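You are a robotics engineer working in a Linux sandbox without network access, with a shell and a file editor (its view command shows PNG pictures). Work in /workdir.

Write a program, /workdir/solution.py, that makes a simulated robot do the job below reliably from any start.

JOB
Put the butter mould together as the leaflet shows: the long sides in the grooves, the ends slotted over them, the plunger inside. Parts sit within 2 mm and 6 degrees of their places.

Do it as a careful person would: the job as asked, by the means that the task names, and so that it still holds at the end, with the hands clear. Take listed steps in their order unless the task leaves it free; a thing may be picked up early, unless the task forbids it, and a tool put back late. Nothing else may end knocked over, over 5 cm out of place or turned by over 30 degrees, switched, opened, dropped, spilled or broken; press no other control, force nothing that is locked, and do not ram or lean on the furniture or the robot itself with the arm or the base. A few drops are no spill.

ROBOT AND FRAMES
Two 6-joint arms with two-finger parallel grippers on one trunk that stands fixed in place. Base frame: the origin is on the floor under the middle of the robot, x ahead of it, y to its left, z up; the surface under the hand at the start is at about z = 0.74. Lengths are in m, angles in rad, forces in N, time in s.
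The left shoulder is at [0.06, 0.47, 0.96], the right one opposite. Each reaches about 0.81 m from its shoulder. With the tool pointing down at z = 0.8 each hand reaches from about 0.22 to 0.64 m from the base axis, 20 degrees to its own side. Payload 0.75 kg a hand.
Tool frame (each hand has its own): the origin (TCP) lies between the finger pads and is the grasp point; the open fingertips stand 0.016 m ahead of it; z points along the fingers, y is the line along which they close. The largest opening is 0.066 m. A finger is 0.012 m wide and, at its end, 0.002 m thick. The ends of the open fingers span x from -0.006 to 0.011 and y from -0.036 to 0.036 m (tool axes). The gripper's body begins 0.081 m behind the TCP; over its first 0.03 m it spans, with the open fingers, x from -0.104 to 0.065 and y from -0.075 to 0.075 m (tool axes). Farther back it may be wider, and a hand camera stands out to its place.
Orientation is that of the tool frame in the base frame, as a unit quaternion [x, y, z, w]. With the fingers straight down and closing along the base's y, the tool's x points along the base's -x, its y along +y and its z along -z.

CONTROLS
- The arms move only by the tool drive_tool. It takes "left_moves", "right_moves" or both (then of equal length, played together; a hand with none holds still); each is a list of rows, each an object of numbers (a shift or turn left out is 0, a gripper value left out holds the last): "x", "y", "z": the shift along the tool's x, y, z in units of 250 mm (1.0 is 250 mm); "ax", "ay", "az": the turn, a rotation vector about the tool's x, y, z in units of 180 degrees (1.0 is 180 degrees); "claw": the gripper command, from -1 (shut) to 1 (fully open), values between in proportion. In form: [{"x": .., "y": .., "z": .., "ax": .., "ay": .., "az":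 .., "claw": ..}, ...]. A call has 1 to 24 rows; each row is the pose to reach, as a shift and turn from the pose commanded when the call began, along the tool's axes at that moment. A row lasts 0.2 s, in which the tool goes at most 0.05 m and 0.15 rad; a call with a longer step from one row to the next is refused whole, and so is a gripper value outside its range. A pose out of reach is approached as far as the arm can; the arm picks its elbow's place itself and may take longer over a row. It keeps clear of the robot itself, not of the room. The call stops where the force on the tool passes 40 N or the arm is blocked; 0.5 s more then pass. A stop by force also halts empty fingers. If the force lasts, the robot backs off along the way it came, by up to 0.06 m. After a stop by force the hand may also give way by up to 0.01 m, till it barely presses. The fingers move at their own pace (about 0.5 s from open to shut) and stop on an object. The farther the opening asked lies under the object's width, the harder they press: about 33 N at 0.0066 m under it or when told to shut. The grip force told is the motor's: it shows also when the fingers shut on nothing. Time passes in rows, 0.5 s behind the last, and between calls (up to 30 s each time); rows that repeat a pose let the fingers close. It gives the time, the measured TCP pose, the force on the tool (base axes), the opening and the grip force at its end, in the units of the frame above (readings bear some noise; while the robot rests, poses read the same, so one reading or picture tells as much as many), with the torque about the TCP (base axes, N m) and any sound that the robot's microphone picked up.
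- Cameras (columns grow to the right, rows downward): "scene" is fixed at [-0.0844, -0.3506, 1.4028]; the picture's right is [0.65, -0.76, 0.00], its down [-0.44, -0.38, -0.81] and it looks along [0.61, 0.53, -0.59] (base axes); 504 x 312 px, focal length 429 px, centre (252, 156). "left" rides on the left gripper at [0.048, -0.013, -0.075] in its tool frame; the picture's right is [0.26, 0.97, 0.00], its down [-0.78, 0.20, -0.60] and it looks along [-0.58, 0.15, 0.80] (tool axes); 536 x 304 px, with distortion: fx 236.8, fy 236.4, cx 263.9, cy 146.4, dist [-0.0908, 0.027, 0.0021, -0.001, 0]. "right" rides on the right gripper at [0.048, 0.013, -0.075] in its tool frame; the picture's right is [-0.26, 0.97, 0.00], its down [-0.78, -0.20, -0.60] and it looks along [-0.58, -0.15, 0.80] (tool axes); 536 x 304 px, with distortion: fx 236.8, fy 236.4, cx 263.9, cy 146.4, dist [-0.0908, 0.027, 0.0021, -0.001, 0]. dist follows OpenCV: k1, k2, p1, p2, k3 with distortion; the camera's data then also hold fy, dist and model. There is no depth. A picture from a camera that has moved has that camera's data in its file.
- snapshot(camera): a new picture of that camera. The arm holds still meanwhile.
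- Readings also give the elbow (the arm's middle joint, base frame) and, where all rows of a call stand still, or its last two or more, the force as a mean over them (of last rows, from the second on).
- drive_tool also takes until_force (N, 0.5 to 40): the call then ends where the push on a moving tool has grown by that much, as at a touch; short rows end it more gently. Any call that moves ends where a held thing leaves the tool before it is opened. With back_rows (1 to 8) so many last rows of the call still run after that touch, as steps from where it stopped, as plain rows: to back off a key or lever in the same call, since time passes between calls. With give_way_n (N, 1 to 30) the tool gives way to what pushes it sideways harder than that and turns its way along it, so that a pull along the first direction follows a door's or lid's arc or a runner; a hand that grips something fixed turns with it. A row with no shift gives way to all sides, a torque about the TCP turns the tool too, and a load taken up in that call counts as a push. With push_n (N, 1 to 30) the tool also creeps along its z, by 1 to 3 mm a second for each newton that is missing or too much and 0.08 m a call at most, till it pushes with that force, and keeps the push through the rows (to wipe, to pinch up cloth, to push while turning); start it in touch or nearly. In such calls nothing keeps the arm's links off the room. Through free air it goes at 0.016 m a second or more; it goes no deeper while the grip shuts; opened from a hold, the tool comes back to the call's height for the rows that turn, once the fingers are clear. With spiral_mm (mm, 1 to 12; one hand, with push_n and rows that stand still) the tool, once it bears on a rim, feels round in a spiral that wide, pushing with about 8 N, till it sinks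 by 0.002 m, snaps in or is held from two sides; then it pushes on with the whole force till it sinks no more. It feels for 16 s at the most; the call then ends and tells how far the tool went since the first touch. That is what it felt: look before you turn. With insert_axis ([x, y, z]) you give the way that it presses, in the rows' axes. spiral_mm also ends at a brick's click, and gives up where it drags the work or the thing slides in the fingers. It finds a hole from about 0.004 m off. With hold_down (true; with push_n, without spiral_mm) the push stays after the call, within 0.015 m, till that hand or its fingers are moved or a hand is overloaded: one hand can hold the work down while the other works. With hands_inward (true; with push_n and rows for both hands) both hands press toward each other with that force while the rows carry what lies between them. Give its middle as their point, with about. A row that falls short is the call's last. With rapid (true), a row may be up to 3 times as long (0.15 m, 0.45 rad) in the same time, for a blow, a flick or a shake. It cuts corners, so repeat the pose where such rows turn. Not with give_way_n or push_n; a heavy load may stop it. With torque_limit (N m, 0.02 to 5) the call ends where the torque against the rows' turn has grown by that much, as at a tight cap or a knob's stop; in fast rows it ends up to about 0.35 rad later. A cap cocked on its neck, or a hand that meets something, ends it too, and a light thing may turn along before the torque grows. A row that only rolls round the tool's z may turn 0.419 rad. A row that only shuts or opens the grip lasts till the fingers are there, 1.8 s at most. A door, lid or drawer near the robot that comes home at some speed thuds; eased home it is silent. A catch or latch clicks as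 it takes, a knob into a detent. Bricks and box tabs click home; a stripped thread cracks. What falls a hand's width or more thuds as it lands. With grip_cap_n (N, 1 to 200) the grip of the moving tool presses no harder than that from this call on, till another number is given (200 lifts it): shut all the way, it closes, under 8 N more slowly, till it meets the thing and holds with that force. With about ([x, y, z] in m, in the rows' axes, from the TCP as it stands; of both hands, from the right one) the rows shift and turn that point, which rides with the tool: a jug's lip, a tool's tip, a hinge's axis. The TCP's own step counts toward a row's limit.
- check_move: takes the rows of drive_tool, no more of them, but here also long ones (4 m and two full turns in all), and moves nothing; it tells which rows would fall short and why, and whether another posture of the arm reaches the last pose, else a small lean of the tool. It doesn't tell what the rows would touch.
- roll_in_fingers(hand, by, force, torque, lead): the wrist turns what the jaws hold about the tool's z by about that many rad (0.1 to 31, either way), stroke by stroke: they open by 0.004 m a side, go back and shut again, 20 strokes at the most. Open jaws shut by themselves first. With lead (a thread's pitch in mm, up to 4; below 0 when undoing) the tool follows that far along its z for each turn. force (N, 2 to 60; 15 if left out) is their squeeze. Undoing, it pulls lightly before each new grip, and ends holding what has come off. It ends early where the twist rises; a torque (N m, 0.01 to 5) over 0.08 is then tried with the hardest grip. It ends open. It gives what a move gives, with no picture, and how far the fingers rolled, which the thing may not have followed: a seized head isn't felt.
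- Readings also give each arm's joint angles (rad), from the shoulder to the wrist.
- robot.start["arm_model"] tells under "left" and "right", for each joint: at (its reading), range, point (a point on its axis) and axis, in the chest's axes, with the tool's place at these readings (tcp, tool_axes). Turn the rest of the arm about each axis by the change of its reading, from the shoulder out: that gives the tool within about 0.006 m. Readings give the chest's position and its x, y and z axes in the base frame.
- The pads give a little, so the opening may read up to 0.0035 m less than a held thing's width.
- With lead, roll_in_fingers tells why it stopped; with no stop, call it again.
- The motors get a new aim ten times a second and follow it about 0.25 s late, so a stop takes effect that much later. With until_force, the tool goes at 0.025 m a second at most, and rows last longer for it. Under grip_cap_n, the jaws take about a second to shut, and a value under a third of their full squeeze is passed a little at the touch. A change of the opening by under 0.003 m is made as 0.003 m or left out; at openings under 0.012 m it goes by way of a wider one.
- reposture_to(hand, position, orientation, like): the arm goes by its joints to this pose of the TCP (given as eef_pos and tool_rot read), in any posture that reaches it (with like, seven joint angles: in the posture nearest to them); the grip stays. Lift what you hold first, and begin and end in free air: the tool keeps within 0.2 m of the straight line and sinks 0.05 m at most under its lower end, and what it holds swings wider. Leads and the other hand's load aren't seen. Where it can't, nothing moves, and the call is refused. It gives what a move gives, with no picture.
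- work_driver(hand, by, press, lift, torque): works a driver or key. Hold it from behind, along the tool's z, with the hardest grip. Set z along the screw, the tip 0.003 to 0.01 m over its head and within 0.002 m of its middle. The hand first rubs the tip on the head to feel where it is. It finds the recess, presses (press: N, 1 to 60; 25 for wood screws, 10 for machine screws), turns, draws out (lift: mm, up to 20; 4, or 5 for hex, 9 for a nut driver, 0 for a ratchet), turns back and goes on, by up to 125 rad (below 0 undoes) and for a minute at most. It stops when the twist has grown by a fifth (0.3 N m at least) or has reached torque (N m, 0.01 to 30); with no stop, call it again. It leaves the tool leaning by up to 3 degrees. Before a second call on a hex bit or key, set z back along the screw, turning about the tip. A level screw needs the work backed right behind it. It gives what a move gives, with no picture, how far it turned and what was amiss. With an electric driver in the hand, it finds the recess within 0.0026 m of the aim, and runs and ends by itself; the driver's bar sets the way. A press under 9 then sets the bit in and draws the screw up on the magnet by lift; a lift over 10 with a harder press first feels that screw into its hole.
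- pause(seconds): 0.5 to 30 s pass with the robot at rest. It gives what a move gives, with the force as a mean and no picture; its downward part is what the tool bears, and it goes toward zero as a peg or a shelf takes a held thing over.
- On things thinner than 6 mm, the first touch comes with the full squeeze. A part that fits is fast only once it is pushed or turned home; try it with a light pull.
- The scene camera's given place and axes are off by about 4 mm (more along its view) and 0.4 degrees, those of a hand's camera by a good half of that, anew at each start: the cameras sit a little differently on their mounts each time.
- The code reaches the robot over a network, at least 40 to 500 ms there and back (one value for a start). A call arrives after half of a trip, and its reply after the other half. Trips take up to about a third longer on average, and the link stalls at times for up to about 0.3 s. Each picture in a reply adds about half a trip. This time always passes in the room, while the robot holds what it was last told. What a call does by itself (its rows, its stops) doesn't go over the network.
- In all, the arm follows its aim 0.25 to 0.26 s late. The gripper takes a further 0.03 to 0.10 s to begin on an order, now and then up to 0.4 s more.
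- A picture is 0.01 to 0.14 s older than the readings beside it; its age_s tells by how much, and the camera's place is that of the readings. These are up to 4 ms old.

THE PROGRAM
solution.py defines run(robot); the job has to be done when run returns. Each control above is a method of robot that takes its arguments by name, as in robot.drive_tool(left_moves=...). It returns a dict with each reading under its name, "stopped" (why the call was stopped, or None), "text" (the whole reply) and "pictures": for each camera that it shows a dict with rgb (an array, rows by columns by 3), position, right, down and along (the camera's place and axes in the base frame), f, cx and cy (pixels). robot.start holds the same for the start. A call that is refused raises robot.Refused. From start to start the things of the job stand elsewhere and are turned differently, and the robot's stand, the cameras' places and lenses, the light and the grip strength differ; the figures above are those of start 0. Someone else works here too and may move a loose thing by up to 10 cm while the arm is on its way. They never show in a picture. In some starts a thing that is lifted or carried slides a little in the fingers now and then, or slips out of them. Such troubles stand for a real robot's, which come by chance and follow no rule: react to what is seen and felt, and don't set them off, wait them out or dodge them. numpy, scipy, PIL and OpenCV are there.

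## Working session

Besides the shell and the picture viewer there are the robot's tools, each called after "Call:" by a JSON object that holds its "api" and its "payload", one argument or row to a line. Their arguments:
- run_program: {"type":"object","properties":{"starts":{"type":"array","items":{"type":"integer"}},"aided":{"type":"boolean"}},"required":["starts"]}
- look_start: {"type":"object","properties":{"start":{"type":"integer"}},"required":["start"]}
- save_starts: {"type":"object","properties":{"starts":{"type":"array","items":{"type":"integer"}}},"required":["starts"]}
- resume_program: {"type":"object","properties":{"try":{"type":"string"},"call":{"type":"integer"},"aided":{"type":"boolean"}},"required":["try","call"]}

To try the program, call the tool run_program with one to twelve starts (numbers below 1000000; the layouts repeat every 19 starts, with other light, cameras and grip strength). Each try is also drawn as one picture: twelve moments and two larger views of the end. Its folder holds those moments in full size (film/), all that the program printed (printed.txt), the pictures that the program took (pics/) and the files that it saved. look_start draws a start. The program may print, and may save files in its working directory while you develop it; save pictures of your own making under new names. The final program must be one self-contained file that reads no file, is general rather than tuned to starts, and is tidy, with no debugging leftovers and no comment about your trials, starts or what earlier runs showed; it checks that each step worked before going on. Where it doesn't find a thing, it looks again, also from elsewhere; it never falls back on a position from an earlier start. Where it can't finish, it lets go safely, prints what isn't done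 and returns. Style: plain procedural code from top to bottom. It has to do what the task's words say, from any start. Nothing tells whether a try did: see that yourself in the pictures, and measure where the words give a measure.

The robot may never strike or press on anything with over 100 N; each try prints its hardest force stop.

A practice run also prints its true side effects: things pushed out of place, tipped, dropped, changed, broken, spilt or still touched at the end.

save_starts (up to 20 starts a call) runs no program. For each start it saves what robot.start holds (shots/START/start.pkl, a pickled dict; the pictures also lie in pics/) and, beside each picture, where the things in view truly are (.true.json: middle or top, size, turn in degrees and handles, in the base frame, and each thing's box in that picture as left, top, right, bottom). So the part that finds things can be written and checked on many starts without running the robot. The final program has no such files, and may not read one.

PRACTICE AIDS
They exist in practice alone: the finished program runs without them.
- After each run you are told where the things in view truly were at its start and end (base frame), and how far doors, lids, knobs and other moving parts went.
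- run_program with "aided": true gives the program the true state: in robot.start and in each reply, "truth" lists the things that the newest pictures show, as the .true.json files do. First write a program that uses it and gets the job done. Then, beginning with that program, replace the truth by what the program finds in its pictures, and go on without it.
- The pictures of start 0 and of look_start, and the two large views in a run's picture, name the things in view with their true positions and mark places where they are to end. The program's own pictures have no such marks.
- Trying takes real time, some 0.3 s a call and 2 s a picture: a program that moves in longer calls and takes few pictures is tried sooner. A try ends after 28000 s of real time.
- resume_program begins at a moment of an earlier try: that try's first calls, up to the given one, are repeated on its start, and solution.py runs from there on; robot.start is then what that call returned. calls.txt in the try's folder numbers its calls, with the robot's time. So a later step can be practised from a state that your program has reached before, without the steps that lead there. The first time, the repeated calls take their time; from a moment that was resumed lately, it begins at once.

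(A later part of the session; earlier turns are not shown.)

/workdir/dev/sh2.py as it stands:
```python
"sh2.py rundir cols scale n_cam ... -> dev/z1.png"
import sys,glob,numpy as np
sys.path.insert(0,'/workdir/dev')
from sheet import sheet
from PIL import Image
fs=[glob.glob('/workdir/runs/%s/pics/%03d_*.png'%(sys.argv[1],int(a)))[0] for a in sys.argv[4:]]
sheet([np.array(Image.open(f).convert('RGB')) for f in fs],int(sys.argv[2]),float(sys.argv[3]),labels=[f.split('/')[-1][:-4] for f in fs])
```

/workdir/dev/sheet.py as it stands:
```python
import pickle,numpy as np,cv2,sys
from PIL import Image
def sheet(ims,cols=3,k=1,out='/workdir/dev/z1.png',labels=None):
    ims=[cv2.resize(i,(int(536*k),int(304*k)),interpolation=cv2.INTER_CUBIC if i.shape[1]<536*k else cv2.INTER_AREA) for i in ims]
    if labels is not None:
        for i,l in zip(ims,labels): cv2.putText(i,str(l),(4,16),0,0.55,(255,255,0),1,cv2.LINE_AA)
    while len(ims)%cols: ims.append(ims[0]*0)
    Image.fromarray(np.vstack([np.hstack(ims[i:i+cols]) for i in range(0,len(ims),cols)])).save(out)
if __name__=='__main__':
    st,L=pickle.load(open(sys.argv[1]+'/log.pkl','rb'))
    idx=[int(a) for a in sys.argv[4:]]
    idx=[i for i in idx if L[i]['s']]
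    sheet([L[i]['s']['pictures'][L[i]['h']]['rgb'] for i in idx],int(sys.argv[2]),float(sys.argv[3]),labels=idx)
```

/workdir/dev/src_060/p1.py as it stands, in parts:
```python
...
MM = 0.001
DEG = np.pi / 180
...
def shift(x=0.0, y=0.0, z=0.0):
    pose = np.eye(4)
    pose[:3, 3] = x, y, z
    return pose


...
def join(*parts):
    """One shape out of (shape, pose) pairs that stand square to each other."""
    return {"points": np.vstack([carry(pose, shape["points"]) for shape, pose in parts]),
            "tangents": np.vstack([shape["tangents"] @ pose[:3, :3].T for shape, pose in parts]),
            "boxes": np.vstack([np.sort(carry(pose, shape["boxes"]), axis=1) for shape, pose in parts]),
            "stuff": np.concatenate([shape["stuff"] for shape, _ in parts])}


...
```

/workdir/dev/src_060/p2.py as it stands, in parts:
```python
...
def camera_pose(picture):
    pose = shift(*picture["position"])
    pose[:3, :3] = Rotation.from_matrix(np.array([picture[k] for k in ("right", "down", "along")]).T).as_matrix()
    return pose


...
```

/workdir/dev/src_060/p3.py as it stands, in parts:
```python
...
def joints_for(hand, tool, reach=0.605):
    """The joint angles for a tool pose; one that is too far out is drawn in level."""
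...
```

View /workdir/dev/z1.png

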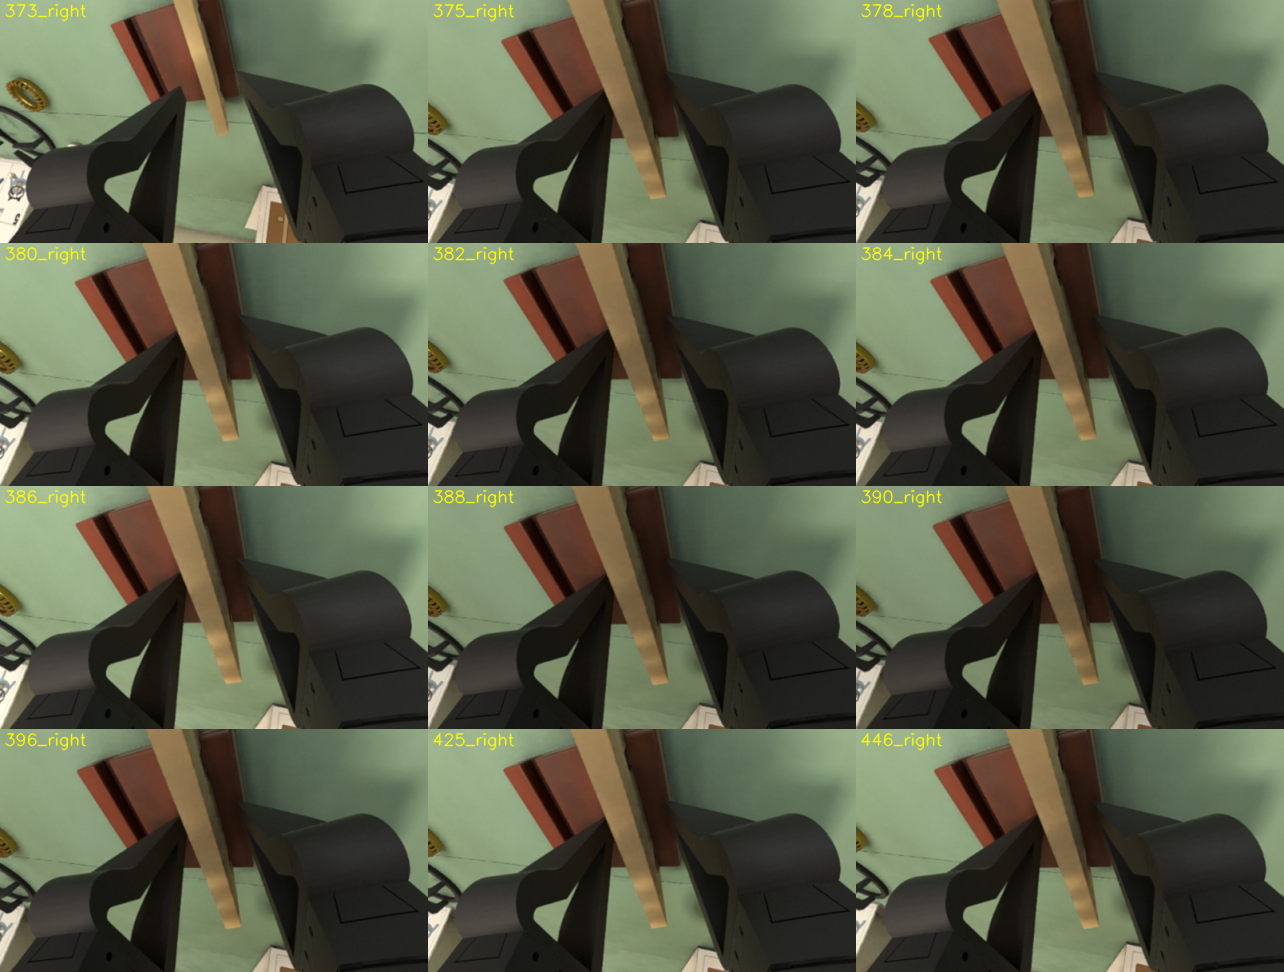

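```bash
cd /workdir; cat > dev/poses.py <<'E'
"poses.py rundir hand a b : tool poses and joints from the pictures' data"
import sys,json,glob
exec(''.join(l for i in (1,2,3) for l in open('/workdir/src/p%d.py'%i) if not l.strip().startswith('say(')))
np.set_printoptions(linewidth=200,suppress=True,precision=2)
d,hand,a,b=sys.argv[1],sys.argv[2],int(sys.argv[3]),int(sys.argv[4]); s=1 if hand=='left' else -1
mount=shift(.048,-.013*s,-.075); mount[:3,:3]=Rotation.from_matrix(np.array([[.26*s,.97,0],[-.78,.2*s,-.6],[-.58,.15*s,.8]]).T).as_matrix()
for f in sorted(glob.glob('/workdir/runs/%s/pics/*_%s.json'%(d,hand))):
    n=int(f.split('/')[-1][:3])
    if a<=n<=b:
        t=camera_pose(json.load(open(f)))@inv(mount); print(n,np.round(t[:3,3]/MM,1),'z',t[:3,2],'y',t[:3,1],'q',np.round(joints_for(hand,t)/DEG,1))
E
python dev/poses.py 063_start610 right 283 446; python dev/poses.py 063_start610 right 810 850
```

```text
283 [ 398.1 -175.4  903.3] z [-0.02  0.01 -1.  ] y [-0.63  0.77  0.02] q [40.5 34.2 77.3  1.4 69.2  0.6]
285 [ 416.4 -227.7  959.1] z [-0.02  0.01 -1.  ] y [-0.98  0.18  0.02] q [ 33.7  27.4  76.5   1.2  76.3 -46.3]
288 [ 446.7 -127.5  838.1] z [-0.01  0.01 -1.  ] y [-0.17  0.99  0.01] q [41.2 51.5 60.5  1.  68.3 31. ]
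311 [ 394.6 -175.2  900.8] z [-0.03  0.01 -1.  ] y [-0.64  0.77  0.02] q [40.8 34.  78.1  1.4 68.7  0.7]
313 [ 413.  -226.1  957.3] z [-0.02  0.01 -1.  ] y [-0.98  0.17  0.02] q [ 34.2  27.3  77.    1.1  76.2 -46.1]
315 [ 446.2 -127.4  838.3] z [-0.02  0.01 -1.  ] y [-0.17  0.99  0.01] q [41.2 51.5 60.4  0.9 68.5 31.3]
339 [ 395.1 -173.9  903.5] z [-0.02  0.01 -1.  ] y [-0.64  0.77  0.02] q [41.  33.8 77.8  1.2 68.9  0.8]
341 [ 412.3 -227.   958.1] z [-0.02  0.01 -1.  ] y [-0.98  0.17  0.02] q [ 34.1  27.2  77.1   1.1  76.4 -46.3]
343 [ 447.1 -127.4  838.2] z [-0.02  0.01 -1.  ] y [-0.17  0.99  0.01] q [41.2 51.7 60.2  0.9 68.6 31.1]
366 [ 380.3 -158.7  948.4] z [-0.02  0.   -1.  ] y [-0.68  0.73  0.01] q [43.9 31.1 73.1  0.8 76.4  1. ]
369 [ 430.3 -194.9  933.4] z [-0.02 -0.   -1.  ] y [-1.   -0.07  0.02] q [ 36.3  34.9  70.    0.7  76.1 -57.8]
371 [ 395.3 -155.3  909.3] z [-0.02  0.   -1.  ] y [-0.67  0.74  0.02] q [42.7 36.  73.2  1.1 71.8  0.5]
373 [ 446.5 -116.9  834. ] z [ 0.01 -0.22 -0.98] y [-0.17  0.96 -0.22] q [46.  59.8 46.6 -9.5 82.3 38. ]
375 [ 450.  -131.3  778. ] z [ 0.02 -0.22 -0.97] y [-0.17  0.96 -0.22] q [ 44.8  62.9  52.1 -10.3  73.7  38.4]
378 [ 450.7 -132.4  778. ] z [ 0.03 -0.23 -0.97] y [-0.18  0.96 -0.23] q [ 44.9  62.4  53.  -11.   72.8  38.6]
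380 [ 450.1 -133.   777.8] z [ 0.03 -0.23 -0.97] y [-0.18  0.96 -0.23] q [ 45.   62.6  52.9 -11.2  73.2  38.5]
382 [ 451.4 -134.6  778.1] z [ 0.03 -0.23 -0.97] y [-0.18  0.96 -0.23] q [ 44.8  62.4  53.1 -11.4  73.   38.4]
384 [ 452.  -133.5  777.9] z [ 0.04 -0.23 -0.97] y [-0.18  0.96 -0.23] q [ 44.8  62.5  52.9 -11.3  72.8  38.4]
386 [ 452.3 -134.2  778. ] z [ 0.04 -0.23 -0.97] y [-0.18  0.96 -0.23] q [ 44.8  62.5  52.9 -11.4  73.   38.5]
388 [ 450.9 -133.5  778.1] z [ 0.04 -0.23 -0.97] y [-0.18  0.96 -0.23] q [ 44.9  62.2  53.4 -11.4  72.5  38.6]
390 [ 452.5 -134.6  778. ] z [ 0.04 -0.23 -0.97] y [-0.18  0.96 -0.23] q [ 44.7  62.3  53.3 -11.3  72.5  38.4]
392 [ 453.8 -134.1  777.9] z [ 0.04 -0.23 -0.97] y [-0.18  0.96 -0.23] q [ 44.7  62.6  52.7 -11.6  72.8  38.4]
394 [ 454.  -132.5  777.9] z [ 0.04 -0.23 -0.97] y [-0.18  0.96 -0.23] q [ 44.8  62.8  52.3 -11.6  73.   38.3]
396 [ 453.5 -133.1  777.8] z [ 0.04 -0.23 -0.97] y [-0.18  0.96 -0.23] q [ 44.8  62.7  52.6 -11.5  72.8  38.2]
421 [ 399.8 -161.2  905.5] z [-0.02 -0.   -1.  ] y [-0.66  0.75  0.01] q [41.9 36.1 73.8  0.8 71.1  0.2]
423 [ 451.1 -116.2  834.8] z [ 0.03 -0.23 -0.97] y [-0.18  0.96 -0.23] q [ 46.   60.6  45.1 -10.2  83.   37.6]
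425 [ 457.6 -130.5  778.1] z [ 0.02 -0.23 -0.97] y [-0.18  0.96 -0.23] q [ 44.5  64.2  49.5 -10.8  74.9  37.5]
427 [ 459.2 -130.5  778. ] z [ 0.03 -0.22 -0.97] y [-0.18  0.96 -0.22] q [ 44.4  63.9  50.1 -11.   73.9  37.3]
429 [ 458.7 -130.8  778. ] z [ 0.03 -0.23 -0.97] y [-0.18  0.96 -0.23] q [ 44.5  64.2  49.5 -11.2  74.7  37.8]
431 [ 460.  -130.6  777.9] z [ 0.03 -0.23 -0.97] y [-0.18  0.96 -0.23] q [ 44.4  64.4  49.2 -11.2  74.8  37.5]
433 [ 459.7 -131.2  778. ] z [ 0.04 -0.23 -0.97] y [-0.18  0.96 -0.23] q [ 44.4  64.1  49.8 -11.3  74.3  37.5]
435 [ 459.7 -130.9  777.8] z [ 0.04 -0.23 -0.97] y [-0.18  0.96 -0.23] q [ 44.5  64.2  49.6 -11.3  74.5  37.8]
437 [ 460.3 -131.5  777.8] z [ 0.04 -0.23 -0.97] y [-0.18  0.96 -0.23] q [ 44.4  64.   49.8 -11.4  74.2  37.7]
439 [ 461.3 -130.5  777.8] z [ 0.03 -0.23 -0.97] y [-0.18  0.96 -0.23] q [ 44.3  64.7  48.5 -11.2  75.3  37.5]
441 [ 461.2 -131.3  777.6] z [ 0.04 -0.23 -0.97] y [-0.18  0.96 -0.23] q [ 44.3  64.3  49.5 -11.4  74.3  37.7]
444 [ 461.8 -130.3  777.9] z [ 0.04 -0.23 -0.97] y [-0.18  0.96 -0.23] q [ 44.4  64.4  49.1 -11.4  74.5  37.6]
446 [ 462.9 -131.5  777.8] z [ 0.04 -0.23 -0.97] y [-0.18  0.96 -0.23] q [ 44.2  64.4  49.2 -11.6  74.4  37.4]
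813 [ 435.5 -154.8  949.8] z [-0.03  0.01 -1.  ] y [-0.62  0.78  0.02] q [39.5 40.2 58.2  1.3 82.8  1. ]
815 [ 481.5 -190.2  932.2] z [-0.02  0.01 -1.  ] y [-1.   -0.    0.02] q [ 33.2  44.   55.2   1.   81.6 -57.2]
817 [ 448.  -145.5  907. ] z [-0.03  0.01 -1.  ] y [-0.63  0.78  0.02] q [39.4 45.1 58.1  1.3 77.6  0.2]
819 [ 493.7 -111.5  834.6] z [ 0.01 -0.23 -0.97] y [-0.2   0.95 -0.22] q [43.  72.9 21.1 -9.8 94.8 31.6]
821 [ 502.6 -119.5  778. ] z [ 0.04 -0.22 -0.97] y [-0.2   0.95 -0.23] q [ 42.2  74.9  28.  -11.   84.4  32.4]
823 [ 503.7 -121.5  777.9] z [ 0.04 -0.22 -0.97] y [-0.2   0.95 -0.22] q [ 42.   74.6  28.6 -11.   84.   32.2]
825 [ 503.9 -121.2  777.8] z [ 0.04 -0.23 -0.97] y [-0.2   0.95 -0.23] q [ 42.1  75.1  27.7 -11.3  84.6  32.3]
827 [ 503.9 -121.8  777.8] z [ 0.04 -0.23 -0.97] y [-0.2   0.95 -0.23] q [ 42.1  75.1  27.6 -11.3  84.8  32.1]
830 [ 504.4 -121.7  777.9] z [ 0.04 -0.23 -0.97] y [-0.2   0.95 -0.23] q [ 42.   75.1  27.7 -11.2  84.6  32.1]
832 [ 505.4 -121.8  778. ] z [ 0.04 -0.23 -0.97] y [-0.2   0.95 -0.23] q [ 41.9  75.3  27.1 -11.2  84.9  32. ]
834 [ 504.6 -121.9  777.7] z [ 0.04 -0.23 -0.97] y [-0.2   0.95 -0.23] q [ 42.   74.9  28.  -11.3  84.3  31.8]
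836 [ 506.  -122.1  778.1] z [ 0.04 -0.23 -0.97] y [-0.19  0.95 -0.23] q [ 41.9  75.3  27.2 -11.3  84.8  32.2]
838 [ 506.9 -121.6  777.9] z [ 0.04 -0.22 -0.97] y [-0.2   0.95 -0.23] q [ 41.9  75.4  27.  -11.2  84.6  31.8]
840 [ 508.4 -120.8  777.7] z [ 0.04 -0.22 -0.97] y [-0.2   0.95 -0.23] q [ 41.9  76.   25.9 -11.4  85.1  31.8]
842 [ 508.5 -120.1  777.6] z [ 0.05 -0.22 -0.97] y [-0.2   0.95 -0.23] q [ 42.   75.7  26.4 -11.5  84.5  31.8]
845 [ 508.9 -128.7  798. ] z [ 0.03 -0.24 -0.97] y [-0.19  0.95 -0.24] q [ 41.3  73.9  26.2 -11.5  87.8  31.3]
847 [378.9  -4.6 792.4] z [-0.01 -0.   -1.  ] y [-0.83  0.56  0.01] q [55.5 66.1 41.6  0.4 72.6 -0.4]
```

```bash
cd /workdir; grep -n "pause" runs/063_start600/calls.txt; ls runs/063_start600/pics/*.png | sed 's/.*\///;s/.png//' | awk -F_ '$1<200{printf "%s%s ",$1,substr($2,1,1)}'; cat dev/r2.py
```

```text
174:174 312.6 s pause
250:250 952.5 s pause
328:328 1657.9 s pause
408:408 2398.0 s pause
490:490 3147.6 s pause
590:590 3743.6 s pause
000l 000r 000s 006s 009r 014l 016l 019l 021l 024l 026l 037l 039l 042l 044l 048l 051l 053l 056l 058l 065l 073l 077l 080l 082l 084l 088l 091l 093l 096l 100l 102l 105l 107l 111l 118l 125l 129l 133r 136r 138r 140r 144r 146r 157l 159l 161l 164l 167l 169l 171l 173l 180l 182l 184l 190l 197l 

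def resume_at(*_):
    def run(robot):
        cell, args = restore(robot, "041_start203", 297); DBG["calls"] = 265
        for arm in cell["arms"].values():
            arm["joints"] = arm["goal"] = arm["aim"] = joints_for(arm["hand"], read_tool(robot.start, arm["hand"]))
        base = cell["things"]["base"]; yaw = yaw_of(base["pose"])
        base["pose"] = on_table(0.437, 0.134, yaw + wrap(108 * DEG - yaw, np.pi))
        for arm in cell["arms"].values(): arm["anchor"] = None
        recover(cell)
        done = persist(cell, assemble, 5); print("done", done)
        persist(cell, withdraw, 2)
    return run
RESUME = ()
```

View /workdir/runs/063_start600/film.png

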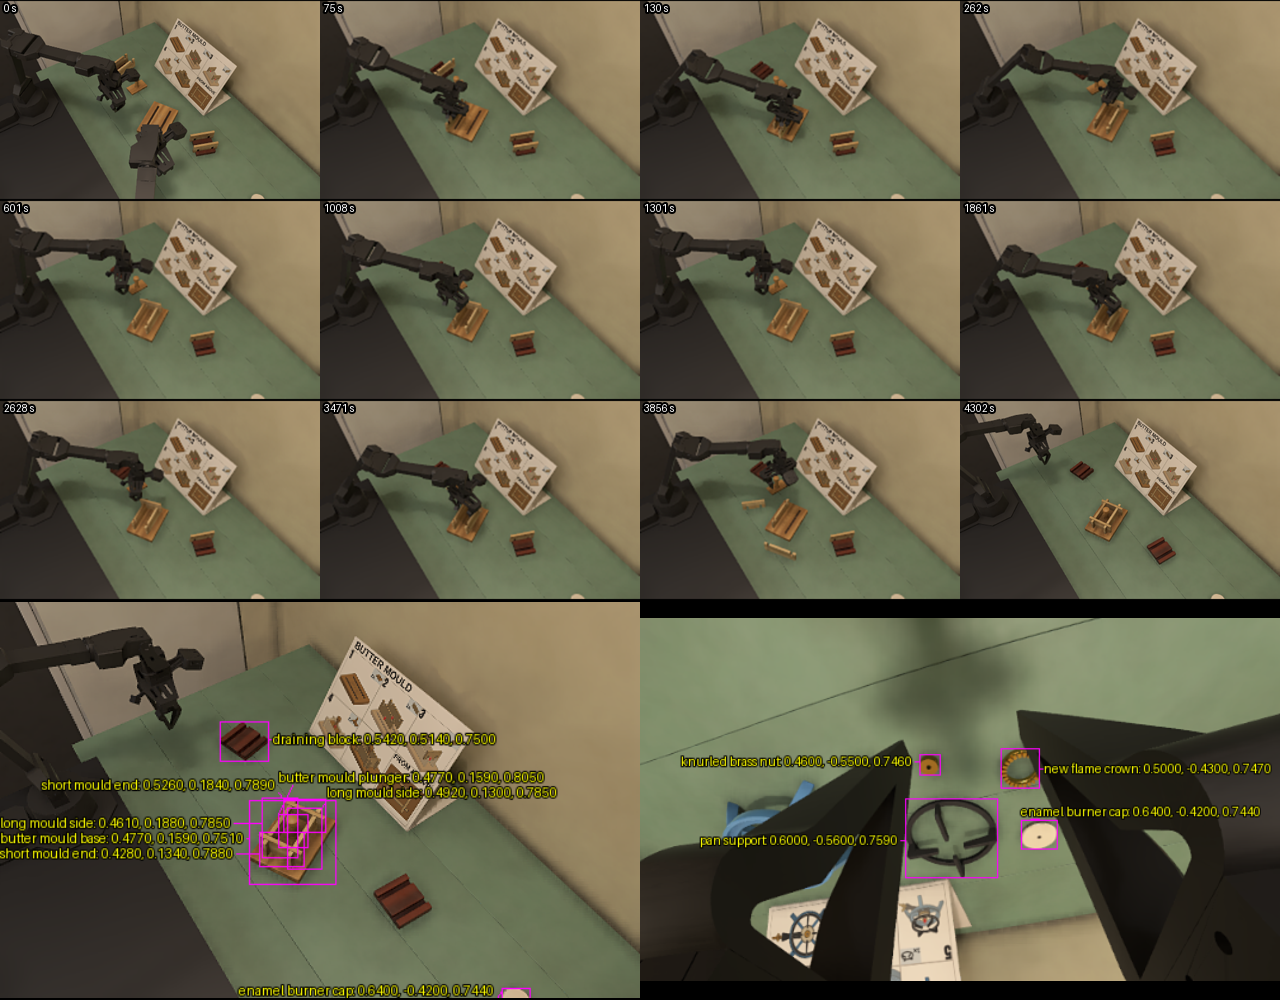

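```bash
cd /workdir; ls; cmp solution.py dev/final_063.py && echo same; wc -l solution.py src/*; ls tries 2>/dev/null | tail -15
```

```text
dev
pics
runs
shots
solution.py
src
start0
same
  2035 solution.py
   217 src/p1.py
   342 src/p2.py
   603 src/p3.py
   409 src/p4.py
   479 src/p5.py
  4085 total
```

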